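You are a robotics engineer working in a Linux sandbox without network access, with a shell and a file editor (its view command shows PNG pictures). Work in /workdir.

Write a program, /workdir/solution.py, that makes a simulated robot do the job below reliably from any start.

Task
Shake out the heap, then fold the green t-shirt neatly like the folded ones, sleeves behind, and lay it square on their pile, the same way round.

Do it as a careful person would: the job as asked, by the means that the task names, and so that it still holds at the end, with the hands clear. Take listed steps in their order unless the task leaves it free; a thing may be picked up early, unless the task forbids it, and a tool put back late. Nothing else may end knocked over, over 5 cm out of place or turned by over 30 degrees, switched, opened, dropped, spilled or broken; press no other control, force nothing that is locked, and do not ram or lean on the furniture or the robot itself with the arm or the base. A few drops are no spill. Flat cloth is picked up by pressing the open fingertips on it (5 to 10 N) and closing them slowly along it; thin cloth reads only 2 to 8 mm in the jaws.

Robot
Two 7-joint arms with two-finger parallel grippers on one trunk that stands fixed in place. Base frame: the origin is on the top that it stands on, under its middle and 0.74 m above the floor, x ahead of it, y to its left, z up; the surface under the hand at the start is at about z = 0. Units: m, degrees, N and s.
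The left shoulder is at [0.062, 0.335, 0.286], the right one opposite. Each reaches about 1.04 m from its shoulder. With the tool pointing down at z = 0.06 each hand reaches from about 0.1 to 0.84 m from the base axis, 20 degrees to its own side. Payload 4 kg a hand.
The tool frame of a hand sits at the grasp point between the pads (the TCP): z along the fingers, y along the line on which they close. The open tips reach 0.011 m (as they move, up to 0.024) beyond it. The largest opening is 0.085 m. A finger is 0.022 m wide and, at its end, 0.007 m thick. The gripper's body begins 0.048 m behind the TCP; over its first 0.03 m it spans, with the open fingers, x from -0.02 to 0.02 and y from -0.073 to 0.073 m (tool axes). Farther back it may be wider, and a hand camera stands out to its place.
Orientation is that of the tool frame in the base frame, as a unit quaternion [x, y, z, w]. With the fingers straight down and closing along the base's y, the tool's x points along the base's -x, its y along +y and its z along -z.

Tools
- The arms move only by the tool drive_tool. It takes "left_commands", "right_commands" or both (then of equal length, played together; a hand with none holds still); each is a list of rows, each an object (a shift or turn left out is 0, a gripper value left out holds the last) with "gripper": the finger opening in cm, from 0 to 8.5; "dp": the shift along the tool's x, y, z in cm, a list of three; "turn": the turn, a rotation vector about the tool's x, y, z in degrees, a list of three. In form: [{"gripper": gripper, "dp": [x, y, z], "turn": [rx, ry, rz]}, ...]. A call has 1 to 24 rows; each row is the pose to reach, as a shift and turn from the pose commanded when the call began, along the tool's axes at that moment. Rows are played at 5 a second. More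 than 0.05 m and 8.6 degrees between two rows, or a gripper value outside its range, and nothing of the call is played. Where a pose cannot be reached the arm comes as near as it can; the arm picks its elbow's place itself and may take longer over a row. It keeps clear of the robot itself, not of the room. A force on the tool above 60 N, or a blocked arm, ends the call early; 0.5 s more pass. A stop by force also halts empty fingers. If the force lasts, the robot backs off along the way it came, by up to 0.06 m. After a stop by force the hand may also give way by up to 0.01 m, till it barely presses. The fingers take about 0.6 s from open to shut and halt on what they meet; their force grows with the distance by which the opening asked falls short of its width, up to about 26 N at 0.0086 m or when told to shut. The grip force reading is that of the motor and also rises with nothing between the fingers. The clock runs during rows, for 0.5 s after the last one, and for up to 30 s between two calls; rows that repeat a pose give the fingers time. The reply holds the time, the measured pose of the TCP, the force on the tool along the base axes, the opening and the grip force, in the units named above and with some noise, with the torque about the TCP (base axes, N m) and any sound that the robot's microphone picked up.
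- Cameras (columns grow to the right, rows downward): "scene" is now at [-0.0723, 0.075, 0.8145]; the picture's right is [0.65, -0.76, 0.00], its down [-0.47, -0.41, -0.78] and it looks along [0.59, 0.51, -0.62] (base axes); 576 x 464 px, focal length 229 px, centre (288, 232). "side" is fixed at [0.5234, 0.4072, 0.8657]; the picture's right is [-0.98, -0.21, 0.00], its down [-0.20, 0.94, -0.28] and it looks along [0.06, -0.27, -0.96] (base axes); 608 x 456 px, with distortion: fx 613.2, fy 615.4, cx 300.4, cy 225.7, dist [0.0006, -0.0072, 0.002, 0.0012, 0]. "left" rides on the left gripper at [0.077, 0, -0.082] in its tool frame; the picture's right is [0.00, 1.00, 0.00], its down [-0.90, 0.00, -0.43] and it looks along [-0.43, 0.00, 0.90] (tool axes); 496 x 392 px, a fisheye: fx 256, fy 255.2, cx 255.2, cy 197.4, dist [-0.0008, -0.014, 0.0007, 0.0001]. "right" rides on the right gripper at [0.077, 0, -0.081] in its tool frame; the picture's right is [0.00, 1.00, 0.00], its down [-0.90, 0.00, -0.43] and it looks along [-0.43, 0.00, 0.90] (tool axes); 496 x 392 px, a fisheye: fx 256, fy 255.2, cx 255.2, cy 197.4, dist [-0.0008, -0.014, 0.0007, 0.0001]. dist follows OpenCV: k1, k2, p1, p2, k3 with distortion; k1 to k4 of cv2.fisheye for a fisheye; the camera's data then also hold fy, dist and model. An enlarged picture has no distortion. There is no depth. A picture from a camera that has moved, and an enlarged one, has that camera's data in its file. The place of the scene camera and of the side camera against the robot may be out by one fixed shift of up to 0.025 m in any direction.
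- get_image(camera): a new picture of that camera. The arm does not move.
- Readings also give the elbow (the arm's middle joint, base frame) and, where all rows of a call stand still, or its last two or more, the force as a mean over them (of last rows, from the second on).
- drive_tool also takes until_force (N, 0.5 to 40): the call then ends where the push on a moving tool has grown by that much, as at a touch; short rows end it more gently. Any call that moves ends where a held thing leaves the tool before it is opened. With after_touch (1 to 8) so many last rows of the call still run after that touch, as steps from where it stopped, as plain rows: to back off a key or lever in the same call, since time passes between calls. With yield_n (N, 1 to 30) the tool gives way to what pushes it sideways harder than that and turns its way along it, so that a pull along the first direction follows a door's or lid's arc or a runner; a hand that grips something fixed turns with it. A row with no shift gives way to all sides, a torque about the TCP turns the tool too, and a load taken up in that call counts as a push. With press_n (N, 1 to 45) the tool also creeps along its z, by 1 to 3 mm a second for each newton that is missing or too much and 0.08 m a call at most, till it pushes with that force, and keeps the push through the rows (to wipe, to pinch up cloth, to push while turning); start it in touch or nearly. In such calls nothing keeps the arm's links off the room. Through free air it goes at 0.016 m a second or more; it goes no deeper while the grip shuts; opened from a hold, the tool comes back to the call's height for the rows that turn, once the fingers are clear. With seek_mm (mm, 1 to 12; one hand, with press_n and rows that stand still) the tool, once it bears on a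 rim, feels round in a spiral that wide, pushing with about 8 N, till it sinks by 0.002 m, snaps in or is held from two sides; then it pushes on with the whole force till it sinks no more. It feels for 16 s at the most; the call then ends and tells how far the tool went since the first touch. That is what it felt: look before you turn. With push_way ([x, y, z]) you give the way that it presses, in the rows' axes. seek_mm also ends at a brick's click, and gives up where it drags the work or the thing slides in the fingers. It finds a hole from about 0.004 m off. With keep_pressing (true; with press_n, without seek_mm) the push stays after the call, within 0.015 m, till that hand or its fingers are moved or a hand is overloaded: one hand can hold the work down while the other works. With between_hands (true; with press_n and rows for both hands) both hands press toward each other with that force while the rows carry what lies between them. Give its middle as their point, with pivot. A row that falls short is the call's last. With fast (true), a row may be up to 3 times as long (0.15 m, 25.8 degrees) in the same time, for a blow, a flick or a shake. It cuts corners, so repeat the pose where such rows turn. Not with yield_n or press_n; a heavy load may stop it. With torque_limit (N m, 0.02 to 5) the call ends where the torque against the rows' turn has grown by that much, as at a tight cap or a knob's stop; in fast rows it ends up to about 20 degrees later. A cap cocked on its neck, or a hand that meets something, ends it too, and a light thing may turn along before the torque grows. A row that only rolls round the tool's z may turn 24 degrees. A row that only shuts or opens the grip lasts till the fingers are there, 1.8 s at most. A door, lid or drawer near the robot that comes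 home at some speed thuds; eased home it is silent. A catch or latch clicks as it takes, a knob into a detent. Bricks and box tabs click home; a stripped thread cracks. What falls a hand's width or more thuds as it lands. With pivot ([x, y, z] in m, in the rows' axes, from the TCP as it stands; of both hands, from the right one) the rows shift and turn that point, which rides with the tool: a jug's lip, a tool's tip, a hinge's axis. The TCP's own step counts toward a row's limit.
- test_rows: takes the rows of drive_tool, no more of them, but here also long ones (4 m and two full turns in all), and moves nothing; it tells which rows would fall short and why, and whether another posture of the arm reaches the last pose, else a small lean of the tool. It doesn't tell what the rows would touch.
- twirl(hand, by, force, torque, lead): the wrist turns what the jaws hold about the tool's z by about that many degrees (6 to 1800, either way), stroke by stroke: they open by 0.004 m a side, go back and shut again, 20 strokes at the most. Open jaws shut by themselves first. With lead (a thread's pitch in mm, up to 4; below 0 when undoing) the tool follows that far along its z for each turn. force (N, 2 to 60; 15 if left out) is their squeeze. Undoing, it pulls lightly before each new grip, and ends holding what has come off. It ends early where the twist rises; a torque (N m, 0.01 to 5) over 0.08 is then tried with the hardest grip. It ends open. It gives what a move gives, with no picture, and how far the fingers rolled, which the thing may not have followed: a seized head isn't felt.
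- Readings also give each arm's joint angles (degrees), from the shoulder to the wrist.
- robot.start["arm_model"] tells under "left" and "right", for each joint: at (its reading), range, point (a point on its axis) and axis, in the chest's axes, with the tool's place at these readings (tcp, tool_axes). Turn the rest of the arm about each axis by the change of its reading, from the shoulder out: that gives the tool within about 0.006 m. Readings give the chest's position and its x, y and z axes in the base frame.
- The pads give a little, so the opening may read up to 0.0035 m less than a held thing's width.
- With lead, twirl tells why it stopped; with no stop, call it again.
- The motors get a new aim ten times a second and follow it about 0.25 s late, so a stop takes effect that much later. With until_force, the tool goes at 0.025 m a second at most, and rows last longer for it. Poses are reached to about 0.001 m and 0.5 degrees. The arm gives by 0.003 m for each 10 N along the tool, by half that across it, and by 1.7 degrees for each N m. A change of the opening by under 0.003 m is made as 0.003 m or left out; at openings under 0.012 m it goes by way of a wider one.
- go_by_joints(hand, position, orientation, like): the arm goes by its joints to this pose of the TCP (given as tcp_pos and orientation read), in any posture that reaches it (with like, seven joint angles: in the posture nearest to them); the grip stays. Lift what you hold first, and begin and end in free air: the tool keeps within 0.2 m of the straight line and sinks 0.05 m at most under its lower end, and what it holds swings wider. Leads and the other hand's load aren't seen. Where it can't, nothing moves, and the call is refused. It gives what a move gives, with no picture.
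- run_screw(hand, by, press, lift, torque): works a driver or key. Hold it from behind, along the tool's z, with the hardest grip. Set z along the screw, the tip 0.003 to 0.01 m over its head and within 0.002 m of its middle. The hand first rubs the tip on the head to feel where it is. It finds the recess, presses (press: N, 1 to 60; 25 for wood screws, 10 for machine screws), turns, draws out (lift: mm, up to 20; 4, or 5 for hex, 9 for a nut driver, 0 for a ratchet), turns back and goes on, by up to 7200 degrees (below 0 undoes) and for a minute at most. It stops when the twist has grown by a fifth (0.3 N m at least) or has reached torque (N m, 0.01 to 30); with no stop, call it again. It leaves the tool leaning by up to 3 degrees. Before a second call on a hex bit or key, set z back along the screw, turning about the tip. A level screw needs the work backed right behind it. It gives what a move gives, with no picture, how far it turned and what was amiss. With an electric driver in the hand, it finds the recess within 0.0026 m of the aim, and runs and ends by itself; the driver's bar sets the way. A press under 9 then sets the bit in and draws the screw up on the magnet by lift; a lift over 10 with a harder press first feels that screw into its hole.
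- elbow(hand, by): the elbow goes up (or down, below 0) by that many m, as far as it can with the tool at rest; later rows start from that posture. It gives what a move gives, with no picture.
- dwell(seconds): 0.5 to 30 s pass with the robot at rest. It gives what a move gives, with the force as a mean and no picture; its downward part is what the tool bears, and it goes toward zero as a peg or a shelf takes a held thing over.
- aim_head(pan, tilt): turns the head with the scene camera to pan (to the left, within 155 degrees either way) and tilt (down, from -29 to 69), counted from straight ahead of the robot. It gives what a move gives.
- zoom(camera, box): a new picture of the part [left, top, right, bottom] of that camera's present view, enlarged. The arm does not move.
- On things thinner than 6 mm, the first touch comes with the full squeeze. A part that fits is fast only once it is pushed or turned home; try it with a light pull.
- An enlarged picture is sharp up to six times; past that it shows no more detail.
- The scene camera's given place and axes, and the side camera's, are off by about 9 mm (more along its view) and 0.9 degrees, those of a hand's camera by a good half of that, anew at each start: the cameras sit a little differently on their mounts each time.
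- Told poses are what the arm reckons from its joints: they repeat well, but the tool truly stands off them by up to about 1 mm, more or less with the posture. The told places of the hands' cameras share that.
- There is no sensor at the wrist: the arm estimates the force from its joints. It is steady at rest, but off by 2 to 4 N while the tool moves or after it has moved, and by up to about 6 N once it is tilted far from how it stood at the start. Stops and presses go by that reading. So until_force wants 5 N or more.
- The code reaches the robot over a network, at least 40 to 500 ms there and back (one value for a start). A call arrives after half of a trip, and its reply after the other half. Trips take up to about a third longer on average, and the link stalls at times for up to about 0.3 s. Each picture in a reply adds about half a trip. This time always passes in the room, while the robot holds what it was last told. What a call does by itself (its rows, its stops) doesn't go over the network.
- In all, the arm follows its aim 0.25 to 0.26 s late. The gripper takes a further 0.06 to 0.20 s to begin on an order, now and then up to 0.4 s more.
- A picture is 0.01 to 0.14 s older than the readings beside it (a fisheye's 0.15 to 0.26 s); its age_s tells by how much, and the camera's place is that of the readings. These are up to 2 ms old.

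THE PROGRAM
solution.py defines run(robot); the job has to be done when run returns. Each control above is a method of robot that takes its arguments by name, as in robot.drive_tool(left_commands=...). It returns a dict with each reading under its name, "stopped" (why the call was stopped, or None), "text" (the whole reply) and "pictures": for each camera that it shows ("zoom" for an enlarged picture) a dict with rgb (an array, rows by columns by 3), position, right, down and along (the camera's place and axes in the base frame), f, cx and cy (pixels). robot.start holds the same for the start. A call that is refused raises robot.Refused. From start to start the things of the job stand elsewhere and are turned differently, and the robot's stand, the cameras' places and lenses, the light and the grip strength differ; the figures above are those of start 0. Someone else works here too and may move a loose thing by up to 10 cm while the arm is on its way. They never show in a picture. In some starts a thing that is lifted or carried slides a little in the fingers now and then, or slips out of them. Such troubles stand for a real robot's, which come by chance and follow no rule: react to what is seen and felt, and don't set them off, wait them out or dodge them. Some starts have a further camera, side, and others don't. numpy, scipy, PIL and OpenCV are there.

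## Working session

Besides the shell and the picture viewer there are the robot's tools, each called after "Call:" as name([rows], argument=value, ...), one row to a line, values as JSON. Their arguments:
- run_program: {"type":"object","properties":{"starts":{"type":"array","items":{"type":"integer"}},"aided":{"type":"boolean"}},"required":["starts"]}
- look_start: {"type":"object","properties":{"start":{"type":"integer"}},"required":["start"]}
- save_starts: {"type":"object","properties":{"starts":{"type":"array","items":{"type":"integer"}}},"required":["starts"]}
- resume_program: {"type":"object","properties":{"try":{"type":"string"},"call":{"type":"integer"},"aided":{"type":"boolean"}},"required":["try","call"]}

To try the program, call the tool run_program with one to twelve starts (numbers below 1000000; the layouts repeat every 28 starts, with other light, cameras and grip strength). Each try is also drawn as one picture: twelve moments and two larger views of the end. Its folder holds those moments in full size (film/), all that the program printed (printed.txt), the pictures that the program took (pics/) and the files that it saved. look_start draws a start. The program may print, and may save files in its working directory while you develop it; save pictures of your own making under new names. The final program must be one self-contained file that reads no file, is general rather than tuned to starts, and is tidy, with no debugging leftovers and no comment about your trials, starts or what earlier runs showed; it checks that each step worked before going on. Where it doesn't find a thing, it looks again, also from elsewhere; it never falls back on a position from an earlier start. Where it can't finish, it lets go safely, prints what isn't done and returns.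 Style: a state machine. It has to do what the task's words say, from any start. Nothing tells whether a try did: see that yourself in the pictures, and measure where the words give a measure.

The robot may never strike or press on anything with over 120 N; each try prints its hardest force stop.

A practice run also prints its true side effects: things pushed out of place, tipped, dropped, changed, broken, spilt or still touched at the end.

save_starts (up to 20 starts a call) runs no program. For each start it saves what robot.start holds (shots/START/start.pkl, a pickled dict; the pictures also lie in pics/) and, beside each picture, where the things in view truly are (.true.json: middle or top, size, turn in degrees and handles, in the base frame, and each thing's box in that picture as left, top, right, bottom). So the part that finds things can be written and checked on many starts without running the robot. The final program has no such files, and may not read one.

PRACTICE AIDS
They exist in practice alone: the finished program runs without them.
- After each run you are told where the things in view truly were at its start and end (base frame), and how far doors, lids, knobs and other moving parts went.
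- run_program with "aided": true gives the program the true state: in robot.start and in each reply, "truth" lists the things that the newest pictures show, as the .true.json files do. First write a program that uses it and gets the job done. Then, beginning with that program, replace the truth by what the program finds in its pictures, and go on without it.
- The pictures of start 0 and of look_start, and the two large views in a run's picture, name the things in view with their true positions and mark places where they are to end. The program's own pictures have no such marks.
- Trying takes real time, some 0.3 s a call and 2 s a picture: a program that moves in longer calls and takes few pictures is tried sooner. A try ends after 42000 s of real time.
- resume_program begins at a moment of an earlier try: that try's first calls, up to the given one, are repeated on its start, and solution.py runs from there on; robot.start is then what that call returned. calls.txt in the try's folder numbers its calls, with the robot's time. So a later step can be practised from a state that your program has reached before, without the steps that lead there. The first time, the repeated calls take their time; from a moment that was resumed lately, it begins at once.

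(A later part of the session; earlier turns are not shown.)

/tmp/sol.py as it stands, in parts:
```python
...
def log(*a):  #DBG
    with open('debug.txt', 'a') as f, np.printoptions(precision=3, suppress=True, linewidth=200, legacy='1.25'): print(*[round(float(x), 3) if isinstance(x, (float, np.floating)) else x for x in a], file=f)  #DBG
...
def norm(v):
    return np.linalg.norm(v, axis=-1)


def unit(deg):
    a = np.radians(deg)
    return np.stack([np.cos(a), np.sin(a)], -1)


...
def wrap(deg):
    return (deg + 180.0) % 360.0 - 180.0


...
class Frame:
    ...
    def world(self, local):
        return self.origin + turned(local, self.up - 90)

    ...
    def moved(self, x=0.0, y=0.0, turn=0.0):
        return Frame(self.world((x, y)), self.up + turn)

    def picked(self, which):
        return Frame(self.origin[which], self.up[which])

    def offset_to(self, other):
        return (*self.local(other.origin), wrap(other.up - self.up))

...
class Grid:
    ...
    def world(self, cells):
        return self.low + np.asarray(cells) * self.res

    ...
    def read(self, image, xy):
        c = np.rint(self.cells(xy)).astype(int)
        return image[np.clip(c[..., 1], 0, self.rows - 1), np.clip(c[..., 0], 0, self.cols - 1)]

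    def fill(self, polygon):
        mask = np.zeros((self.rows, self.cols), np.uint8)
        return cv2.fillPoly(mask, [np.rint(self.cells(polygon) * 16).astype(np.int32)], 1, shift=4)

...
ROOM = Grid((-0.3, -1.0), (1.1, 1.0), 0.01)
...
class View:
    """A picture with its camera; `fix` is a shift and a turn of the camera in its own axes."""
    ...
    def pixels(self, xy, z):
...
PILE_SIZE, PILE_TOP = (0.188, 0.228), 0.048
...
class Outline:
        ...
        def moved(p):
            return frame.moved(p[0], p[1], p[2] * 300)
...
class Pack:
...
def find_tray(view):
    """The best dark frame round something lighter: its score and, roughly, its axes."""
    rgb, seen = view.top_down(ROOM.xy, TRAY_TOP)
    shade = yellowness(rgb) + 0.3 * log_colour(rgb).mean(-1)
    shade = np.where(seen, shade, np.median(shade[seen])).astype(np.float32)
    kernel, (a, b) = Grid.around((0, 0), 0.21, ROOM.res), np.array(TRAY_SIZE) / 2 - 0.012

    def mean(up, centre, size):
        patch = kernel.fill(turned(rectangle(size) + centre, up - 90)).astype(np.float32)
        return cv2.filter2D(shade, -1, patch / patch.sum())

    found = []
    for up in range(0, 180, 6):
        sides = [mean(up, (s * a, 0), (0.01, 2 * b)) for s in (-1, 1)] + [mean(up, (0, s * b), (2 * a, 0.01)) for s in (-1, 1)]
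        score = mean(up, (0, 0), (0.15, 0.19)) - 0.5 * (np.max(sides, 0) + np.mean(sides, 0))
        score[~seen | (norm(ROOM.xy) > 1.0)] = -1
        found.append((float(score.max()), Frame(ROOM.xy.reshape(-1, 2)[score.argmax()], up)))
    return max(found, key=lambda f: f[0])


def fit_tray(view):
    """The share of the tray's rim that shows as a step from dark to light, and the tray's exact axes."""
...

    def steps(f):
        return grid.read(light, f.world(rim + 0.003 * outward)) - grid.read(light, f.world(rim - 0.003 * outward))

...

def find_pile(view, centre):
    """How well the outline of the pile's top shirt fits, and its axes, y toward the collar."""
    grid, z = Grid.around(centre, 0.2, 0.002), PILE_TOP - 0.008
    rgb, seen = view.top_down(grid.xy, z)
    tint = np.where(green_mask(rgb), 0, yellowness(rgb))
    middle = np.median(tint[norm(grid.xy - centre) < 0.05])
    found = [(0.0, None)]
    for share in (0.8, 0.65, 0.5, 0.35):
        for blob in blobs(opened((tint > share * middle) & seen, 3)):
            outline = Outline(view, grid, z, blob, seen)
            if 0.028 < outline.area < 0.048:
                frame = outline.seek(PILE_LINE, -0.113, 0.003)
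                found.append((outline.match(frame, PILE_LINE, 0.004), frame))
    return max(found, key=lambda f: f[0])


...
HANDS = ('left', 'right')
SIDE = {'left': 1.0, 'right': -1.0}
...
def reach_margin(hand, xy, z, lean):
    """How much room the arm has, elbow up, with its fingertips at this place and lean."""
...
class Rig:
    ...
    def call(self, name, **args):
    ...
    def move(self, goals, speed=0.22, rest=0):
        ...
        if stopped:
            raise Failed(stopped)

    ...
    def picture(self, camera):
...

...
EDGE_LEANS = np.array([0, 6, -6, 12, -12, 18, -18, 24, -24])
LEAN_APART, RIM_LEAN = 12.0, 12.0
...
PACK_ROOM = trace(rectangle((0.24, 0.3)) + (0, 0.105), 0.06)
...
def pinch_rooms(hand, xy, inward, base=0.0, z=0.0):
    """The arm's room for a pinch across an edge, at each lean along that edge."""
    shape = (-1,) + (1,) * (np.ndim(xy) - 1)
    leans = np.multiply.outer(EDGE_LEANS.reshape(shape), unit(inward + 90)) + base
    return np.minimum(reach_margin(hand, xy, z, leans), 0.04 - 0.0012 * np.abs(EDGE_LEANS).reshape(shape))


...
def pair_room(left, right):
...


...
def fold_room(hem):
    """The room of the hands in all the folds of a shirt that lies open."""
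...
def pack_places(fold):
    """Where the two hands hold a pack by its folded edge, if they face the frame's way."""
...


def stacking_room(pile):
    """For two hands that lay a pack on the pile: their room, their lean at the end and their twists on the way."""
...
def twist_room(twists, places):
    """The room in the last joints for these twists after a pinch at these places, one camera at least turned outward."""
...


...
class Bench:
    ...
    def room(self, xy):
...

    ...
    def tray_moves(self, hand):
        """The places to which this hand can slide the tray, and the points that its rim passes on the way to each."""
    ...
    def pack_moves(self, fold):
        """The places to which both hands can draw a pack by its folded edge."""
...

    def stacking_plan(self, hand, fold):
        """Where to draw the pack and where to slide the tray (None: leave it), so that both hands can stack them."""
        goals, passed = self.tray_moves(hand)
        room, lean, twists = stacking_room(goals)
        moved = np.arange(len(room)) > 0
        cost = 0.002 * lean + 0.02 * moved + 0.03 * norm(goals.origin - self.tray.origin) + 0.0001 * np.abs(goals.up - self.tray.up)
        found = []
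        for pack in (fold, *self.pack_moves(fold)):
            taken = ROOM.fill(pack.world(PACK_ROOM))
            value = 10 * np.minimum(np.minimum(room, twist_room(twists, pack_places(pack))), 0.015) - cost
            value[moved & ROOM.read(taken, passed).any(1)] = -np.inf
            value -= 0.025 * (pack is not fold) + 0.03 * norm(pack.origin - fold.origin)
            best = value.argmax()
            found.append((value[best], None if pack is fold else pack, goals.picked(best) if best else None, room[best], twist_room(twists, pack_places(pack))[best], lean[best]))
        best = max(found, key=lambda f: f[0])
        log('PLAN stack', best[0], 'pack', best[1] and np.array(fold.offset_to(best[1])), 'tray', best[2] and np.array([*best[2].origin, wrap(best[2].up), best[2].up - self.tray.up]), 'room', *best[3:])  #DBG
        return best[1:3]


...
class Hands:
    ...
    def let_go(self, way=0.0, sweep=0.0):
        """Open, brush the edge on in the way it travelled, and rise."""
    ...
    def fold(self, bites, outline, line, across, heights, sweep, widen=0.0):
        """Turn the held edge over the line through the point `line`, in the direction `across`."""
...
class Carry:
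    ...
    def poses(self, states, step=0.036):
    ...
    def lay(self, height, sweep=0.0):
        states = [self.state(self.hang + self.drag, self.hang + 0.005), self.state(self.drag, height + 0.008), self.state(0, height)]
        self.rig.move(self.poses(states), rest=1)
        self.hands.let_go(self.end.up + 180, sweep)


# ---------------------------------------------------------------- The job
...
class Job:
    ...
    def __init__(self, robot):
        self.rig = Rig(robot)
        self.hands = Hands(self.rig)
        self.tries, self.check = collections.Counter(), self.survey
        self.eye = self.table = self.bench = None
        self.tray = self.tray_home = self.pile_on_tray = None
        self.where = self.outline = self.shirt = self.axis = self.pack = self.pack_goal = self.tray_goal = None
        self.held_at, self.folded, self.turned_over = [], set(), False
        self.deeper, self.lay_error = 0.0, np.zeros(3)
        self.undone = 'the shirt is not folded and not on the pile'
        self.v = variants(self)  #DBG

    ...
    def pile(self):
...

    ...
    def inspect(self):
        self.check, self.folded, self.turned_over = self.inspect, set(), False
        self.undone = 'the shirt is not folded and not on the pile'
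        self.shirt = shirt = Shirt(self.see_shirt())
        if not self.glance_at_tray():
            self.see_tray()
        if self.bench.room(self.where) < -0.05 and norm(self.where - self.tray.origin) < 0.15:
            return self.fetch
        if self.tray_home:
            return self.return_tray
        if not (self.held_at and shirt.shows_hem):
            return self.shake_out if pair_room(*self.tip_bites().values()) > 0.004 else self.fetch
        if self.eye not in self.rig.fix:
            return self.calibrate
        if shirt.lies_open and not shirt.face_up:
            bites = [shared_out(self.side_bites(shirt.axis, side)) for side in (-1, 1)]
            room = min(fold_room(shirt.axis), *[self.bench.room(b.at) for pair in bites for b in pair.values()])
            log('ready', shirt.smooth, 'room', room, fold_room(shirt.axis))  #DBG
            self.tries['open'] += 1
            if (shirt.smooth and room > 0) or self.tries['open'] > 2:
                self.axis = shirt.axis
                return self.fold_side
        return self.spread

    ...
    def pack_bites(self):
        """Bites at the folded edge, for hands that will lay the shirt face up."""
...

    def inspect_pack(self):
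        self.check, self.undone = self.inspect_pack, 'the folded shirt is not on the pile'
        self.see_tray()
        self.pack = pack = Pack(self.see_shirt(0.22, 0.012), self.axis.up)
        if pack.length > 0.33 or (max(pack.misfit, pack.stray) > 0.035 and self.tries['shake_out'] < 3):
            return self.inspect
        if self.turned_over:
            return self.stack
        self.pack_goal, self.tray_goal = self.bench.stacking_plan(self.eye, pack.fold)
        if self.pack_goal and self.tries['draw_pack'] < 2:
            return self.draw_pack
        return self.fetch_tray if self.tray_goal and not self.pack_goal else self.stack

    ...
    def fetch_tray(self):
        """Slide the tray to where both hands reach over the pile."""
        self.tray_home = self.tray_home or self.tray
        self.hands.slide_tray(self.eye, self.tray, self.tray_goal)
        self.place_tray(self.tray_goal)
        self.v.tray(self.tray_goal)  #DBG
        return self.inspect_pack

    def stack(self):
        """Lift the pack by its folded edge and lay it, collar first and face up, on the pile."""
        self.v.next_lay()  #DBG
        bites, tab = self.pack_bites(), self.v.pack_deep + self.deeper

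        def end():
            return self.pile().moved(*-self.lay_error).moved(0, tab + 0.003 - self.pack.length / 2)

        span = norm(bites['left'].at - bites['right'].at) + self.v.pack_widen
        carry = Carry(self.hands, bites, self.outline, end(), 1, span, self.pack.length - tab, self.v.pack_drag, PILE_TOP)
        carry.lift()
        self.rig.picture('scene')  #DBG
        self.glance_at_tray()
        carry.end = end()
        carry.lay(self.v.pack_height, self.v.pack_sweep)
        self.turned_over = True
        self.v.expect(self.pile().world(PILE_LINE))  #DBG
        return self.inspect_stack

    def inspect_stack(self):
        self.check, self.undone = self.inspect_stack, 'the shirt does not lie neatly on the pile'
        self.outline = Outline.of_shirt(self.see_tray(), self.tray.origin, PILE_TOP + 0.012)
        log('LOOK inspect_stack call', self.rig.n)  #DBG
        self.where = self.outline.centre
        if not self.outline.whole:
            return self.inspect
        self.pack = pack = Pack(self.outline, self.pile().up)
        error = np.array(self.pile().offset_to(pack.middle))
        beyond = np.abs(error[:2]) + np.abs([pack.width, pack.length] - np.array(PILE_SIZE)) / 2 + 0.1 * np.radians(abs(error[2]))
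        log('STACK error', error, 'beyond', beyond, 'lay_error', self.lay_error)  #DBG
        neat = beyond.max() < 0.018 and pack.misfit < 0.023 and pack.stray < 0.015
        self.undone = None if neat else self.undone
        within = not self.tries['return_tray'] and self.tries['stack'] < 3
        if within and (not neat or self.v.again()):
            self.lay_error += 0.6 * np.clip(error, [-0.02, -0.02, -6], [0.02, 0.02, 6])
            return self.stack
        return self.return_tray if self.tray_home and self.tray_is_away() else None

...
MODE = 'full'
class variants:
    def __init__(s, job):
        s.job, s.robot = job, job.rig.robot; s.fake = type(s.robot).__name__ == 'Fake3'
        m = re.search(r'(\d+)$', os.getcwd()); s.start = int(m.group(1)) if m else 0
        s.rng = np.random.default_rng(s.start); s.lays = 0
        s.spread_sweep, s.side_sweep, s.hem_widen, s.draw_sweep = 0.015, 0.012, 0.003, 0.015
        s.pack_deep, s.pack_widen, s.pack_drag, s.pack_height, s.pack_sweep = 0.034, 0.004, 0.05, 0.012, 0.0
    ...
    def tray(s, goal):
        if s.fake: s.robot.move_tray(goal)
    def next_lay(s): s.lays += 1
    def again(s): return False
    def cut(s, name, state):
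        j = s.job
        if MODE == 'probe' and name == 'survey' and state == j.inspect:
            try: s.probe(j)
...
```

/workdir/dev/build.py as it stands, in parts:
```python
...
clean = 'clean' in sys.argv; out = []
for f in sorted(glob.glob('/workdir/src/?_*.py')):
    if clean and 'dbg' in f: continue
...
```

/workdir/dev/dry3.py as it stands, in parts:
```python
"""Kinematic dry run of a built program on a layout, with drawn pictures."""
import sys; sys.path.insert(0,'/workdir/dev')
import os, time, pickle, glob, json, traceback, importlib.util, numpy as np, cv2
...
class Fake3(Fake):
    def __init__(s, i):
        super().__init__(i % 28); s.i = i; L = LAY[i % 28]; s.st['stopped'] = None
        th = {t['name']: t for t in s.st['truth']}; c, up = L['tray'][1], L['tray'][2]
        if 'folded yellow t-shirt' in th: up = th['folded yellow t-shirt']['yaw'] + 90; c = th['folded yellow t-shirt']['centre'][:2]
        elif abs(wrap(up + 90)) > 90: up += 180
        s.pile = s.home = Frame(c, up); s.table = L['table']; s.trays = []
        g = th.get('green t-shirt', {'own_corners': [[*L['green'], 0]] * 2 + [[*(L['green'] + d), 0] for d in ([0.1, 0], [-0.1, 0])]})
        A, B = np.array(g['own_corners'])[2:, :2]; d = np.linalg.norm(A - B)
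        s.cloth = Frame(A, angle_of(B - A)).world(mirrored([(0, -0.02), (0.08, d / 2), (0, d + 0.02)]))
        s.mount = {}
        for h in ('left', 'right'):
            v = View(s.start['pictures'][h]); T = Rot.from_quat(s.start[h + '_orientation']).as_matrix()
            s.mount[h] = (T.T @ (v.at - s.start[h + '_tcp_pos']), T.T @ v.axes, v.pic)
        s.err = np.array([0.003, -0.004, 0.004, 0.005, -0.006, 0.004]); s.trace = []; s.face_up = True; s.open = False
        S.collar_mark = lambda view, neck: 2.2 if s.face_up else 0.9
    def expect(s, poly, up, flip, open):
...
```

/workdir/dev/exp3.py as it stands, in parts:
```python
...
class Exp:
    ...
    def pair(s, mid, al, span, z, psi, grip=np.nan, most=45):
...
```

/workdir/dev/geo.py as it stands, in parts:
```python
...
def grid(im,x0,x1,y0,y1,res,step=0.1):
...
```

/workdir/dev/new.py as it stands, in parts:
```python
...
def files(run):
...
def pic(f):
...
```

```bash
cd /workdir && cat > dev/ed.py <<'EOF'
def sub(f, a, b):
    s=open(f).read(); assert s.count(a)==1,(f,a,s.count(a)); open(f,'w').write(s.replace(a,b))
def cut(f, a, b, new):
    s=open(f).read(); i=s.index(a); j=s.index(b,i) if b else len(s); open(f,'w').write(s[:i]+new+s[j:])
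A,B,C,D,E,F,G=['/workdir/src/'+n+'.py' for n in ('a_vis','b_cloth','c_rig','d_plan','e_hands','f_job','g_dbg')]
EOF
python3 - <<'EOF'
import sys; sys.path.insert(0,'/workdir/dev')
from ed import *
sub(B,"score[~seen | (norm(ROOM.xy) > 1.0)] = -1","score[~seen | (norm(ROOM.xy) > 1.0) | (norm(ROOM.xy) < 0.25)] = -1")
cut(B,'    def steps(f):','def find_pile','''    def steps(f, scale):
        return grid.read(light, f.world(scale * rim + 0.003 * outward)) - grid.read(light, f.world(scale * rim - 0.003 * outward))

    for count, step in ((6, 0.003), (4, 0.001)):
        near = np.arange(-count, count + 1) * step
        frame, scale = max(((frame.moved(x, y, 400 * t), scale) for x, y, t in itertools.product(near, near, near)
                            for scale in (1.0, 0.98, 1.02)), key=lambda f: np.clip(steps(*f), 0, 0.7).mean())
    return float((steps(frame, scale) > 0.15).mean()), frame


''')
sub(F,"room = min(fold_room(shirt.axis), *[self.bench.room(b.at) for pair in bites for b in pair.values()])",
 "room = min(fold_room(shirt.axis) + 0.01, *[self.bench.room(b.at) - 0.01 for pair in bites for b in pair.values()])")
sub(E,'''        self.rig.move(self.poses(states), rest=1)
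        self.hands.let_go(self.end.up + 180, sweep)
''','''        self.rig.move(self.poses(states), rest=1)
        self.floor and peek(self.rig, self.end.world((0, 0.08)), 'held')  #DBG
        self.hands.let_go(self.end.up + 180, sweep)
''')
sub(F,"        self.rig.picture('scene')  #DBG\n","        peek(self.rig, carry.now[:2], 'hung', 0.15)  #DBG\n")
sub(F,"self.tries['stack'] < 3\n","self.tries['stack'] < 3\n        log('RESULT', self.v.start, 'lay', self.v.lays, self.v.now, 'err', error, 'size', pack.width, pack.length, 'stray', pack.stray, 'fill', pack.filled, 'neat', neat, 'call', self.rig.n)  #DBG\n")
cut(G,"    def next_lay","    def cut",'''    def next_lay(s):
        s.lays += 1; c = s.rng.choice
        s.now = s.pack_deep, s.pack_drag, s.pack_height, s.pack_sweep, s.pack_widen = [float(x) for x in (c([0.027, 0.036]), c([0.03, 0.06]), c([0.008, 0.016]), c([0, 0.025]), c([0.0, 0.008]))]
    def again(s): return MODE == 'again' and s.lays < 2
''')
cut(G,"    def cut",None,'''    def cut(s, name, state): return state
def peek(rig, xy, tag, z=0.05):
    v = rig.picture('scene'); uv = v.pixels(xy, z)
    try: rig.call('zoom', camera='scene', box=[int(a) for a in (*np.maximum(uv - 60, 0), *np.minimum(uv + 60, v.rgb.shape[1::-1]))]); log('PEEK', tag, 'call', rig.n)
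    except Failed: pass
    if tag == 'held': [(rig.picture(h), log('PEEK', tag + h[0], 'call', rig.n)) for h in HANDS]
''')
sub(G,"s.lays = 0","s.lays = 0; s.now = None")
s=open('/workdir/dev/dry3.py').read()
if 'S.peek' not in s: open('/workdir/dev/dry3.py','w').write(s.replace("        S.collar_mark =","        S.peek = lambda *a: None\n        S.collar_mark ="))
EOF
python3 dev/build.py MODE=again /tmp/sol.py && time dev/dryall.sh 'ready|RESULT|FAILED' 27 6 2 16 | cut -c1-200; python3 - <<'EOF'
import sys; sys.path.insert(0,'/workdir/dev')
from new import *
import time
for s,n in ((28,9),(28,22),(28,24),(30,9),(30,31),(42,20),(45,9),(52,33),(39,9),(42,11)):
    run=f'/workdir/runs/012_start{s}'; v=View(pic(files(run)[n])); t=time.time(); fit,f=fit_tray(v); print(s,n,round(fit,2),f.origin.round(3),round(time.time()-t,1),end='; ')
EOF
```

```text
1569 lines
== start 27
The shirt lies folded on the pile.
clock 447.3 {'survey': 1, 'shake_out': 1, 'spread': 3, 'fold_side': 2, 'fold_hem': 1, 'fetch_tray': 1, 'stack': 2, 'return_tray': 1}
cpu 40.1 
ready True room 0.009 -0.001
RESULT 27 lay 1 [0.027, 0.06, 0.008, 0.0, 0.008] err [-0.001 -0.     0.515] size 0.179 0.223 stray 0.003 fill 0.965 neat True call 187
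RESULT 27 lay 2 [0.027, 0.06, 0.008, 0.0, 0.008] err [0.001 0.    0.095] size 0.18 0.223 stray 0.002 fill 0.958 neat True call 202
RESULT 27 lay 2 [0.027, 0.06, 0.008, 0.0, 0.008] err [ 0.001 -0.    -0.255] size 0.18 0.222 stray 0.003 fill 0.958 neat True call 211
== start 2
stack: the cloth is out of reach
The shirt lies folded on the pile.
clock 336.4 {'survey': 1, 'shake_out': 1, 'spread': 1, 'fold_side': 2, 'fold_hem': 1, 'fetch_tray': 1, 'stack': 2, 'return_tray': 1}
cpu 27.9 
ready True room 0.027 0.017
RESULT 2 lay 1 [0.036, 0.03, 0.008, 0.0, 0.0] err [0.    0.    0.374] size 0.179 0.223 stray 0.003 fill 0.962 neat True call 148
FAILED stack the cloth is out of reach
RESULT 2 lay 2 [0.036, 0.03, 0.008, 0.0, 0.008] err [0.    0.    0.374] size 0.179 0.223 stray 0.003 fill 0.962 neat True call 149
RESULT 2 lay 2 [0.036, 0.03, 0.008, 0.0, 0.008] err [ 0.    -0.001 -0.341] size 0.179 0.223 stray 0.003 fill 0.958 neat True call 159
== start 6
stack: the cloth is out of reach
The shirt lies folded on the pile.
clock 355.4 {'survey': 1, 'shake_out': 1, 'spread': 3, 'fold_side': 2, 'fold_hem': 1, 'fetch_tray': 1, 'stack': 2, 'return_tray': 1}
cpu 28.0 ('!!! REACH', 3, ('right', [0.089, -0.089, 0.059], 0.243))
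ready True room 0.005 0.014
RESULT 6 lay 1 [0.027, 0.06, 0.016, 0.0, 0.008] err [ 0.    -0.001  0.334] size 0.18 0.224 stray 0.003 fill 0.953 neat True call 157
FAILED stack the cloth is out of reach
RESULT 6 lay 2 [0.027, 0.06, 0.008, 0.0, 0.008] err [ 0.    -0.001  0.334] size 0.18 0.224 stray 0.003 fill 0.953 neat True call 158
RESULT 6 lay 2 [0.027, 0.06, 0.008, 0.0, 0.008] err [ 0.    -0.001  0.337] size 0.18 0.222 stray 0.003 fill 0.963 neat True call 168
== start 16
The shirt lies folded on the pile.
clock 417.0 {'survey': 1, 'shake_out': 1, 'spread': 3, 'fold_side': 2, 'fold_hem': 1, 'fetch_tray': 1, 'stack': 2, 'return_tray': 1}
cpu 29.4 
ready True room -0.001 0.009
ready True room -0.001 0.009
ready True room -0.001 0.009
RESULT 16 lay 1 [0.036, 0.06, 0.016, 0.0, 0.008] err [0.    0.    1.004] size 0.178 0.223 stray 0.003 fill 0.969 neat True call 172
RESULT 16 lay 2 [0.027, 0.06, 0.008, 0.0, 0.008] err [0.    0.    0.589] size 0.179 0.223 stray 0.003 fill 0.969 neat True call 187
RESULT 16 lay 2 [0.027, 0.06, 0.008, 0.0, 0.008] err [ 0.001 -0.001  0.063] size 0.18 0.224 stray 0.003 fill 0.957 neat True call 196
28 9 0.84 [0.405 0.549] 0.9; 28 22 0.74 [0.422 0.595] 0.9; 28 24 0.75 [0.422 0.594] 0.9; 30 9 0.86 [0.295 0.577] 0.9; 30 31 0.85 [0.296 0.587] 0.8; 42 20 0.79 [0.329 0.64 ] 0.9; 45 9 0.91 [0.258 0.596] 0.8; 52 33 0.95 [0.432 0.586] 0.9; 39 9 0.05 [-0.101 -0.237] 0.8; 42 11 0.05 [-0.11  -0.272] 0.8; 
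real	1m8.541s
user	2m0.335s
sys	0m4.644s
```

```bash
cd /workdir && python3 - <<'EOF'
import sys; sys.path.insert(0,'/workdir/dev')
from ed import *
sub(F,"(shirt.smooth and room > 0)","(shirt.smooth and room > -0.005 * self.tries['open'])")
sub(D,'''    shape = (-1,) + (1,) * (np.ndim(xy) - 1)
    leans = np.multiply.outer(EDGE_LEANS.reshape(shape), unit(inward + 90)) + base
    return np.minimum(reach_margin(hand, xy, z, leans), 0.04 - 0.0012 * np.abs(EDGE_LEANS).reshape(shape))''',
'''    extra = EDGE_LEANS.reshape((-1,) + (1,) * (np.ndim(xy) - 1))
    return np.minimum(reach_margin(hand, xy, z, extra[..., None] * unit(inward + 90) + base), 0.04 - 0.0012 * np.abs(extra))''')
cut(D,'    def stacking_plan',None,'''    def tray_costs(self, goals, lean):
        moved = np.arange(len(lean)) > 0
        return 0.002 * lean + 0.02 * moved + 0.03 * norm(goals.origin - self.tray.origin) + 0.0001 * np.abs(goals.up - self.tray.up)

    def stacking_plan(self, hand, fold):
        """Where to draw the pack and where to slide the tray (None: leave it), so that both hands can stack them."""
        goals, passed = self.tray_moves(hand)
        (room, lean, twists), found = stacking_room(goals), []
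        for pack in (fold, *self.pack_moves(fold)):
            value = 10 * np.minimum(np.minimum(room, twist_room(twists, pack_places(pack))), 0.015) - self.tray_costs(goals, lean)
            value[1:][ROOM.read(ROOM.fill(pack.world(PACK_ROOM)), passed[1:]).any(1)] = -np.inf
            value -= 0.025 * (pack is not fold) + 0.03 * norm(pack.origin - fold.origin)
            best = value.argmax()
            found.append((value[best], None if pack is fold else pack, goals.picked(best) if best else None))
            found[-1] += (room[best], twist_room(twists, pack_places(pack))[best], lean[best])  #DBG
        best = max(found, key=lambda f: f[0]); log('PLAN stack', best[0], 'pack', best[1] and np.array(fold.offset_to(best[1])), 'tray', best[2] and np.array([*best[2].origin, wrap(best[2].up), best[2].up - self.tray.up]), 'room', *best[3:])  #DBG
        return max(found, key=lambda f: f[0])[1:3]

    def restacking_plan(self, hand):
        """Where to slide the tray (None: leave it), so that both hands can take the pack from the pile and lay it again."""
        goals = self.tray_moves(hand)[0]
        room, lean, _ = stacking_room(goals)
        for h, xy in zip(HANDS, pack_places(goals.moved(0, -0.1, 180))):
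            base = LEAN_APART * unit(goals.up + 90 * SIDE[h]) + 7 * unit(goals.up)
            room = np.minimum(room, pinch_rooms(h, xy, goals.up, base, PILE_TOP).max(0))
        best = (10 * np.minimum(room, 0.015) - self.tray_costs(goals, lean)).argmax()
        log('PLAN restack', goals.picked(best).origin, wrap(goals.up[best]), room[best], room[0])  #DBG
        return goals.picked(best) if best else None
''')
sub(F,"self.deeper, self.lay_error = 0.0, np.zeros(3)","self.deeper, self.aim_off, self.error = 0.0, np.zeros(3), np.zeros(3)")
sub(F,'''        self.v.tray(self.tray_goal)  #DBG
        return self.inspect_pack
''','''        self.v.tray(self.tray_goal)  #DBG
        return self.check
''')
sub(F,'''        bites, tab = self.pack_bites(), self.v.pack_deep + self.deeper
''','''        bites, tab = self.pack_bites(), self.v.pack_deep + self.deeper
        aim_off = self.aim_off - 0.6 * np.clip(self.error, [-0.02, -0.02, -6], [0.02, 0.02, 6])
''')
sub(F,"self.pile().moved(*-self.lay_error)","self.pile().moved(*aim_off)")
sub(F,"        self.turned_over = True\n","        self.turned_over, self.aim_off = True, aim_off\n")
sub(F,"        error = np.array(self.pile().offset_to(pack.middle))\n","        self.error = error = np.array(self.pile().offset_to(pack.middle))\n")
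sub(F,"'lay_error', self.lay_error)","'aim_off', self.aim_off)")
sub(F,'''            self.lay_error += 0.6 * np.clip(error, [-0.02, -0.02, -6], [0.02, 0.02, 6])
            return self.stack
''','''            self.tray_goal = pair_room(*self.pack_bites().values()) < 0 and self.bench.restacking_plan(self.eye)
            return self.fetch_tray if self.tray_goal else self.stack
''')
sub(F,'''        if self.turned_over:
            return self.stack
''','')
EOF
python3 dev/build.py MODE=again /tmp/sol.py && time dev/dryall.sh 'restack|FAILED' 27 6 2 16 | cut -c1-200
```

```text
1578 lines
== start 27
The shirt lies folded on the pile.
clock 447.3 {'survey': 1, 'shake_out': 1, 'spread': 3, 'fold_side': 2, 'fold_hem': 1, 'fetch_tray': 1, 'stack': 2, 'return_tray': 1}
cpu 39.9 
== start 2
The shirt lies folded on the pile.
clock 389.8 {'survey': 1, 'shake_out': 1, 'spread': 1, 'fold_side': 2, 'fold_hem': 1, 'fetch_tray': 2, 'stack': 2, 'return_tray': 1}
cpu 28.6 
PLAN restack [0.32 0.15] -100.0 0.015 -0.091
== start 6
The shirt lies folded on the pile.
clock 405.3 {'survey': 1, 'shake_out': 1, 'spread': 3, 'fold_side': 2, 'fold_hem': 1, 'fetch_tray': 2, 'stack': 2, 'return_tray': 1}
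cpu 30.4 ('!!! REACH', 3, ('right', [0.089, -0.089, 0.059], 0.243))
PLAN restack [0.515 0.165] -169.6 0.016 -0.022
== start 16
The shirt lies folded on the pile.
clock 343.8 {'survey': 1, 'shake_out': 1, 'spread': 1, 'fold_side': 2, 'fold_hem': 1, 'fetch_tray': 1, 'stack': 2, 'return_tray': 1}
cpu 25.3 
real	1m9.049s
user	1m58.712s
sys	0m4.998s
```

```bash
cd /workdir && python3 dev/build.py MODE=again
```

```text
1578 lines
```

Call:
run_program(starts=[56,58,60,66,70,73,78,62,63,74,57,72], aided=true)

```text
start 56: the program ran to its end; ended at 608 s after 189 calls; force stops 0; side effects: none; picture: runs/013_start56/film.png
truly, at the start (base frame, m): green t-shirt middle [0.623, 0.316, 0.032], its own corners (two of the hem, then the upper outer ends) [[0.69, 0.359, 0.001], [0.63, 0.316, 0.001], [0.531, 0.377, 0.001], [0.709, 0.276, 0.001]], the middle of its top edge [0.539, 0.294, 0.005], 21% lying open; folded yellow t-shirt middle [0.403, 0.537, 0.037], turned -129.0 degrees; folded red t-shirt middle [0.408, 0.542, 0.016], turned -131.0 degrees; laundry tray middle [0.402, 0.541, 0.007], turned -130.0 degrees
truly, at the end (base frame, m): green t-shirt middle [0.365, 0.083, 0.007], its own corners (two of the hem, then the upper outer ends) [[0.206, -0.041, 0.016], [0.14, 0.016, 0.016], [0.465, 0.106, 0.024], [0.444, 0.154, 0.014]], the middle of its top edge [0.539, 0.183, 0.002], 55% lying open; folded yellow t-shirt middle [0.403, 0.537, 0.037], turned -129.0 degrees; folded red t-shirt middle [0.408, 0.542, 0.016], turned -131.0 degrees; laundry tray middle [0.402, 0.541, 0.007], turned -130.0 degrees
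truly, parts that move: brown carton front top flap turns from 90 (shut) to 0 (open) degrees: 0 at the start, 0 to 0 on the way, 0 at the end; brown carton back top flap turns from 90 (shut) to 0 (open) degrees: 0 at the start, 0 to 0 on the way, 0 at the end
survey: the green shirt or the pile is not in sight
survey: the green shirt or the pile is not in sight
fold_hem: the right arm fell short
fold_hem: the right arm fell short
fold_hem: the left arm fell short
fold_hem: the left arm fell short
fold_hem: the left arm fell short
Not done: the shirt is not folded and not on the pile.
clock 607.6 {'survey': 3, 'fetch': 1, 'shake_out': 1, 'spread': 3, 'fold_side': 2, 'fold_hem': 6}

start 58: the program ran to its end; ended at 612 s after 195 calls; force stops 0; side effects: none; picture: runs/013_start58/film.png
truly, at the start (base frame, m): green t-shirt middle [0.56, 0.33, 0.032], its own corners (two of the hem, then the upper outer ends) [[0.631, 0.365, 0.001], [0.567, 0.329, 0.001], [0.475, 0.401, 0.001], [0.641, 0.281, 0.001]], the middle of its top edge [0.474, 0.317, 0.005], 20% lying open; folded yellow t-shirt middle [0.295, 0.582, 0.037], turned -130.0 degrees; folded red t-shirt middle [0.3, 0.586, 0.016], turned -132.0 degrees; laundry tray middle [0.295, 0.586, 0.007], turned -131.0 degrees
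truly, at the end (base frame, m): green t-shirt middle [0.29, 0.584, 0.06], its own corners (two of the hem, then the upper outer ends) [[0.362, 0.595, 0.049], [0.299, 0.485, 0.052], [0.332, 0.534, 0.051], [0.302, 0.551, 0.074]], the middle of its top edge [0.405, 0.512, 0.035], 33% lying open; folded yellow t-shirt middle [0.297, 0.578, 0.037], turned -130.0 degrees; folded red t-shirt middle [0.301, 0.582, 0.016], turned -132.0 degrees; laundry tray middle [0.296, 0.582, 0.007], turned -131.0 degrees
truly, parts that move: brown carton left top flap turns from 90 (shut) to 0 (open) degrees: 0 at the start, 0 to 0 on the way, 0 at the end; brown carton front top flap turns from 90 (shut) to 0 (open) degrees: 0 at the start, 0 to 0 on the way, 0 at the end; brown carton back top flap turns from 90 (shut) to 0 (open) degrees: 0 at the start, 0 to 0 on the way, 0 at the end
fold_hem: the right hand holds no cloth
stack: the right arm fell short
inspect_stack: stopped in row 2 (right hand): the arm was blocked (hand on the other arm); the commanded pose is now the measured one
The shirt lies folded on the pile.
clock 611.9 {'survey': 1, 'shake_out': 1, 'spread': 1, 'fold_side': 2, 'fold_hem': 2, 'fetch_tray': 2, 'stack': 2, 'return_tray': 1}

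start 60: the program ran to its end; ended at 533 s after 182 calls; force stops 0; side effects: none; picture: runs/013_start60/film.png
truly, at the start (base frame, m): green t-shirt middle [0.427, 0.307, 0.032], its own corners (two of the hem, then the upper outer ends) [[0.497, 0.344, 0.001], [0.434, 0.307, 0.001], [0.341, 0.376, 0.001], [0.509, 0.26, 0.001]], the middle of its top edge [0.341, 0.293, 0.005], 21% lying open; folded yellow t-shirt middle [0.181, 0.536, 0.037], turned -142.0 degrees; folded red t-shirt middle [0.177, 0.535, 0.016], turned -145.0 degrees; laundry tray middle [0.181, 0.54, 0.007], turned -144.0 degrees
truly, at the end (base frame, m): green t-shirt middle [0.179, 0.544, 0.061], its own corners (two of the hem, then the upper outer ends) [[0.291, 0.527, 0.049], [0.161, 0.449, 0.059], [0.221, 0.531, 0.059], [0.265, 0.538, 0.061]], the middle of its top edge [0.257, 0.442, 0.048], 31% lying open; folded yellow t-shirt middle [0.183, 0.535, 0.037], turned -143.0 degrees; folded red t-shirt middle [0.18, 0.534, 0.016], turned -145.0 degrees; laundry tray middle [0.184, 0.539, 0.007], turned -144.0 degrees
truly, parts that move: brown carton left top flap turns from 90 (shut) to 0 (open) degrees: 0 at the start, 0 to 0 on the way, 0 at the end; brown carton front top flap turns from 90 (shut) to 0 (open) degrees: 0 at the start, 0 to 0 on the way, 0 at the end; brown carton back top flap turns from 90 (shut) to 0 (open) degrees: 0 at the start, 0 to 0 on the way, 0 at the end
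stack: the right arm fell short
stack: the left arm fell short
Not done: the shirt does not lie neatly on the pile.
clock 533.1 {'survey': 1, 'shake_out': 1, 'spread': 1, 'fold_side': 2, 'fold_hem': 1, 'fetch_tray': 2, 'stack': 3, 'return_tray': 1}

start 66: the program ran to its end; ended at 647 s after 205 calls; force stops 0; side effects: none; picture: runs/013_start66/film.png
truly, at the start (base frame, m): green t-shirt middle [0.544, 0.27, 0.032], its own corners (two of the hem, then the upper outer ends) [[0.589, 0.334, 0.001], [0.55, 0.273, 0.001], [0.435, 0.293, 0.001], [0.638, 0.265, 0.001]], the middle of its top edge [0.474, 0.218, 0.005], 20% lying open; folded yellow t-shirt middle [0.323, 0.453, 0.037], turned -126.0 degrees; folded red t-shirt middle [0.329, 0.46, 0.016], turned -129.0 degrees; laundry tray middle [0.323, 0.457, 0.007], turned -128.0 degrees
truly, at the end (base frame, m): green t-shirt middle [0.37, 0.006, 0.008], its own corners (two of the hem, then the upper outer ends) [[0.154, 0.05, 0.012], [0.179, 0.106, 0.008], [0.448, -0.046, 0.017], [0.455, -0.078, 0.014]], the middle of its top edge [0.564, -0.052, 0.002], 56% lying open; folded yellow t-shirt middle [0.323, 0.453, 0.037], turned -126.0 degrees; folded red t-shirt middle [0.329, 0.46, 0.016], turned -129.0 degrees; laundry tray middle [0.323, 0.457, 0.007], turned -128.0 degrees
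truly, parts that move: brown carton left top flap turns from 90 (shut) to 0 (open) degrees: 0 at the start, 0 to 0 on the way, 0 at the end; brown carton front top flap turns from 90 (shut) to 0 (open) degrees: 0 at the start, 0 to 0 on the way, 0 at the end; brown carton back top flap turns from 90 (shut) to 0 (open) degrees: 0 at the start, 0 to 0 on the way, 0 at the end
fold_hem: the right arm fell short
fold_hem: the right arm fell short
fold_hem: the right arm fell short
fold_hem: the right arm fell short
fold_hem: the right arm fell short
Not done: the shirt is not folded and not on the pile.
clock 646.5 {'survey': 1, 'fetch': 1, 'shake_out': 1, 'spread': 5, 'fold_side': 2, 'fold_hem': 6}

start 70: the program ran to its end; ended at 706 s after 209 calls; force stops 0; side effects: none; picture: runs/013_start70/film.png
truly, at the start (base frame, m): green t-shirt middle [0.546, 0.431, 0.032], its own corners (two of the hem, then the upper outer ends) [[0.617, 0.467, 0.001], [0.554, 0.43, 0.001], [0.461, 0.502, 0.001], [0.627, 0.382, 0.001]], the middle of its top edge [0.46, 0.418, 0.005], 20% lying open; folded yellow t-shirt middle [0.326, 0.643, 0.037], turned -134.0 degrees; folded red t-shirt middle [0.327, 0.646, 0.016], turned -136.0 degrees; laundry tray middle [0.326, 0.647, 0.007], turned -135.0 degrees
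truly, at the end (base frame, m): green t-shirt middle [0.325, 0.649, 0.061], its own corners (two of the hem, then the upper outer ends) [[0.415, 0.671, 0.049], [0.317, 0.57, 0.049], [0.337, 0.613, 0.061], [0.38, 0.591, 0.057]], the middle of its top edge [0.405, 0.546, 0.032], 32% lying open; folded yellow t-shirt middle [0.328, 0.642, 0.037], turned -134.0 degrees; folded red t-shirt middle [0.33, 0.645, 0.016], turned -137.0 degrees; laundry tray middle [0.329, 0.646, 0.007], turned -135.0 degrees
truly, parts that move: brown carton left top flap turns from 90 (shut) to 0 (open) degrees: 0 at the start, 0 to 0 on the way, 0 at the end; brown carton front top flap turns from 90 (shut) to 0 (open) degrees: 0 at the start, 0 to 0 on the way, 0 at the end; brown carton back top flap turns from 90 (shut) to 0 (open) degrees: 0 at the start, 0 to 0 on the way, 0 at the end
fold_hem: the right hand holds no cloth
stack: something is in the way of the fingers
The shirt lies folded on the pile.
clock 705.5 {'survey': 1, 'fetch': 1, 'shake_out': 1, 'spread': 1, 'fold_side': 2, 'fold_hem': 2, 'fetch_tray': 2, 'stack': 2, 'return_tray': 1}

start 73: the program ran to its end; ended at 697 s after 213 calls; force stops 0; side effects: none; picture: runs/013_start73/film.png
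truly, at the start (base frame, m): green t-shirt middle [0.504, 0.389, 0.032], its own corners (two of the hem, then the upper outer ends) [[0.577, 0.421, 0.001], [0.511, 0.388, 0.001], [0.423, 0.464, 0.001], [0.582, 0.336, 0.001]], the middle of its top edge [0.417, 0.381, 0.005], 21% lying open; folded yellow t-shirt middle [0.245, 0.599, 0.037], turned -131.0 degrees; folded red t-shirt middle [0.249, 0.602, 0.016], turned -134.0 degrees; laundry tray middle [0.244, 0.603, 0.007], turned -132.0 degrees
truly, at the end (base frame, m): green t-shirt middle [0.241, 0.599, 0.062], its own corners (two of the hem, then the upper outer ends) [[0.303, 0.594, 0.051], [0.216, 0.496, 0.05], [0.288, 0.557, 0.054], [0.289, 0.579, 0.06]], the middle of its top edge [0.339, 0.514, 0.037], 31% lying open; folded yellow t-shirt middle [0.245, 0.595, 0.037], turned -131.0 degrees; folded red t-shirt middle [0.249, 0.598, 0.016], turned -133.0 degrees; laundry tray middle [0.244, 0.599, 0.007], turned -132.0 degrees
truly, parts that move: brown carton left top flap turns from 90 (shut) to 0 (open) degrees: 0 at the start, 0 to 0 on the way, 0 at the end; brown carton front top flap turns from 90 (shut) to 0 (open) degrees: 0 at the start, 0 to 0 on the way, 0 at the end; brown carton back top flap turns from 90 (shut) to 0 (open) degrees: 0 at the start, 0 to 0 on the way, 0 at the end
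stack: something is in the way of the fingers
The shirt lies folded on the pile.
clock 696.7 {'survey': 1, 'fetch': 1, 'shake_out': 1, 'spread': 1, 'fold_side': 2, 'fold_hem': 1, 'fetch_tray': 2, 'stack': 2, 'return_tray': 1}

start 78: the program ran to its end; ended at 419 s after 158 calls; force stops 0; side effects: tee tray was pushed out of place; picture: runs/013_start78/film.png
truly, at the start (base frame, m): green t-shirt middle [0.471, 0.305, 0.032], its own corners (two of the hem, then the upper outer ends) [[0.512, 0.373, 0.001], [0.478, 0.308, 0.001], [0.362, 0.32, 0.001], [0.566, 0.307, 0.001]], the middle of its top edge [0.405, 0.248, 0.005], 21% lying open; folded yellow t-shirt middle [0.188, 0.524, 0.037], turned -128.0 degrees; folded red t-shirt middle [0.193, 0.529, 0.016], turned -130.0 degrees; laundry tray middle [0.187, 0.528, 0.007], turned -129.0 degrees
truly, at the end (base frame, m): green t-shirt middle [0.271, 0.066, 0.009], its own corners (two of the hem, then the upper outer ends) [[0.493, 0.018, 0.004], [0.396, -0.13, 0.002], [0.21, 0.091, 0.028], [0.308, 0.297, 0.016]], the middle of its top edge [0.179, 0.132, 0.002], 68% lying open; folded yellow t-shirt middle [0.346, 0.426, 0.037], turned -119.0 degrees; folded red t-shirt middle [0.35, 0.428, 0.016], turned -121.0 degrees; laundry tray middle [0.342, 0.422, 0.007], turned -120.0 degrees
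truly, parts that move: brown carton left top flap turns from 90 (shut) to 0 (open) degrees: 0 at the start, 0 to 0 on the way, 0 at the end; brown carton front top flap turns from 90 (shut) to 0 (open) degrees: 0 at the start, 0 to 0 on the way, 0 at the end; brown carton back top flap turns from 90 (shut) to 0 (open) degrees: 0 at the start, 0 to 0 on the way, 0 at the end
spread: there is no room to spread the shirt
spread: there is no room to spread the shirt
spread: there is no room to spread the shirt
spread: there is no room to spread the shirt
shake_out: there is no room to shake the shirt out
shake_out: there is no room to shake the shirt out
shake_out: there is no room to shake the shirt out
shake_out: there is no room to shake the shirt out
shake_out: there is no room to shake the shirt out
shake_out: there is no room to shake the shirt out
Not done: the shirt is not folded and not on the pile.
clock 419.0 {'survey': 1, 'shake_out': 8, 'spread': 6, 'fold_side': 2}

start 62: the program ran to its end; ended at 466 s after 191 calls; force stops 0; side effects: none; picture: runs/013_start62/film.png
truly, at the start (base frame, m): green t-shirt middle [0.59, -0.135, 0.032], its own corners (two of the hem, then the upper outer ends) [[0.667, -0.153, 0.001], [0.595, -0.14, 0.001], [0.57, -0.026, 0.001], [0.62, -0.224, 0.001]], the middle of its top edge [0.516, -0.089, 0.005], 21% lying open; folded yellow t-shirt middle [0.578, 0.179, 0.037], turned -180.0 degrees; folded red t-shirt middle [0.581, 0.18, 0.016], turned 178.0 degrees; laundry tray middle [0.581, 0.182, 0.007], turned 179.0 degrees
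truly, at the end (base frame, m): green t-shirt middle [0.587, 0.197, 0.057], its own corners (two of the hem, then the upper outer ends) [[0.686, 0.152, 0.029], [0.517, 0.113, 0.052], [0.58, 0.119, 0.049], [0.639, 0.132, 0.054]], the middle of its top edge [0.58, 0.069, 0.049], 35% lying open
Not done: the shirt does not lie neatly on the pile.
clock 465.6 {'survey': 1, 'shake_out': 1, 'spread': 1, 'fold_side': 2, 'fold_hem': 1, 'fetch_tray': 2, 'stack': 3, 'return_tray': 1}

start 63: the program ran to its end; ended at 351 s after 114 calls; force stops 0; side effects: none; picture: runs/013_start63/film.png
truly, at the start (base frame, m): green t-shirt middle [0.595, -0.12, 0.032], its own corners (two of the hem, then the upper outer ends) [[0.673, -0.106, 0.001], [0.602, -0.123, 0.001], [0.534, -0.028, 0.001], [0.659, -0.19, 0.001]], the middle of its top edge [0.509, -0.108, 0.005], 21% lying open; folded yellow t-shirt middle [0.55, 0.201, 0.037], turned -177.0 degrees; folded red t-shirt middle [0.554, 0.201, 0.016], turned -180.0 degrees; laundry tray middle [0.553, 0.204, 0.007], turned -178.0 degrees
truly, at the end (base frame, m): green t-shirt middle [0.36, -0.101, 0.008], its own corners (two of the hem, then the upper outer ends) [[0.157, -0.008, 0.013], [0.198, 0.044, 0.018], [0.44, -0.159, 0.014], [0.469, -0.137, 0.038]], the middle of its top edge [0.53, -0.211, 0.002], 55% lying open
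fold_hem: the right arm fell short
fold_hem: the right arm fell short
fold_hem: the right arm fell short
inspect_strip: the right arm fell short
fold_hem: the right arm fell short
fold_hem: the right arm fell short
Not done: the shirt is not folded and not on the pile.
clock 351.3 {'survey': 1, 'shake_out': 1, 'spread': 1, 'fold_side': 2, 'fold_hem': 6}

start 74: the program ran to its end; ended at 466 s after 192 calls; force stops 0; side effects: none; picture: runs/013_start74/film.png
truly, at the start (base frame, m): green t-shirt middle [0.594, -0.119, 0.032], its own corners (two of the hem, then the upper outer ends) [[0.671, -0.099, 0.001], [0.601, -0.121, 0.001], [0.526, -0.031, 0.001], [0.663, -0.183, 0.001]], the middle of its top edge [0.507, -0.113, 0.005], 21% lying open; folded yellow t-shirt middle [0.545, 0.172, 0.037], turned -175.0 degrees; folded red t-shirt middle [0.551, 0.172, 0.016], turned -177.0 degrees; laundry tray middle [0.548, 0.175, 0.007], turned -176.0 degrees
truly, at the end (base frame, m): green t-shirt middle [0.545, 0.171, 0.056], its own corners (two of the hem, then the upper outer ends) [[0.638, 0.089, 0.055], [0.455, 0.073, 0.051], [0.483, 0.079, 0.056], [0.59, 0.099, 0.054]], the middle of its top edge [0.581, 0.064, 0.053], 34% lying open
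Not done: the shirt does not lie neatly on the pile.
clock 466.2 {'survey': 1, 'shake_out': 1, 'spread': 1, 'fold_side': 2, 'fold_hem': 1, 'fetch_tray': 2, 'stack': 3, 'return_tray': 1}

start 57: the program ran to its end; ended at 642 s after 267 calls; force stops 0; side effects: none; picture: runs/013_start57/film.png
truly, at the start (base frame, m): green t-shirt middle [0.482, -0.464, 0.032], its own corners (two of the hem, then the upper outer ends) [[0.534, -0.524, 0.001], [0.483, -0.471, 0.001], [0.531, -0.365, 0.001], [0.454, -0.554, 0.001]], the middle of its top edge [0.449, -0.383, 0.005], 20% lying open; folded yellow t-shirt middle [0.677, -0.276, 0.037], turned 138.0 degrees
truly, at the end (base frame, m): green t-shirt middle [0.669, -0.293, 0.058], its own corners (two of the hem, then the upper outer ends) [[0.629, -0.366, 0.055], [0.56, -0.271, 0.052], [0.57, -0.304, 0.052], [0.634, -0.31, 0.052]], the middle of its top edge [0.593, -0.397, 0.046], 34% lying open; folded yellow t-shirt middle [0.663, -0.301, 0.037], turned 132.0 degrees; folded red t-shirt middle [0.663, -0.3, 0.016], turned 129.0 degrees; laundry tray middle [0.666, -0.301, 0.007], turned 131.0 degrees
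shake_out: stopped in row 4 (left hand): the held thing left the tool; the commanded pose is now the measured one
Not done: the shirt does not lie neatly on the pile.
clock 641.5 {'survey': 1, 'shake_out': 4, 'fetch': 1, 'spread': 1, 'fold_side': 2, 'fold_hem': 1, 'fetch_tray': 1, 'stack': 3, 'return_tray': 1}

start 72: the program ran to its end; ended at 518 s after 203 calls; force stops 0; side effects: none; picture: runs/013_start72/film.png
truly, at the start (base frame, m): green t-shirt middle [0.408, -0.448, 0.032], its own corners (two of the hem, then the upper outer ends) [[0.477, -0.486, 0.001], [0.412, -0.454, 0.001], [0.42, -0.338, 0.001], [0.413, -0.542, 0.001]], the middle of its top edge [0.35, -0.383, 0.005], 20% lying open; folded yellow t-shirt middle [0.609, -0.194, 0.037], turned 141.0 degrees; folded red t-shirt middle [0.613, -0.199, 0.016], turned 138.0 degrees; laundry tray middle [0.613, -0.194, 0.007], turned 139.0 degrees
truly, at the end (base frame, m): green t-shirt middle [0.605, -0.187, 0.058], its own corners (two of the hem, then the upper outer ends) [[0.606, -0.264, 0.06], [0.507, -0.179, 0.054], [0.493, -0.213, 0.049], [0.574, -0.226, 0.06]], the middle of its top edge [0.529, -0.294, 0.037], 36% lying open
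Not done: the shirt does not lie neatly on the pile.
clock 518.4 {'survey': 1, 'shake_out': 1, 'spread': 1, 'fold_side': 2, 'fold_hem': 1, 'fetch_tray': 1, 'stack': 3, 'return_tray': 1}
```

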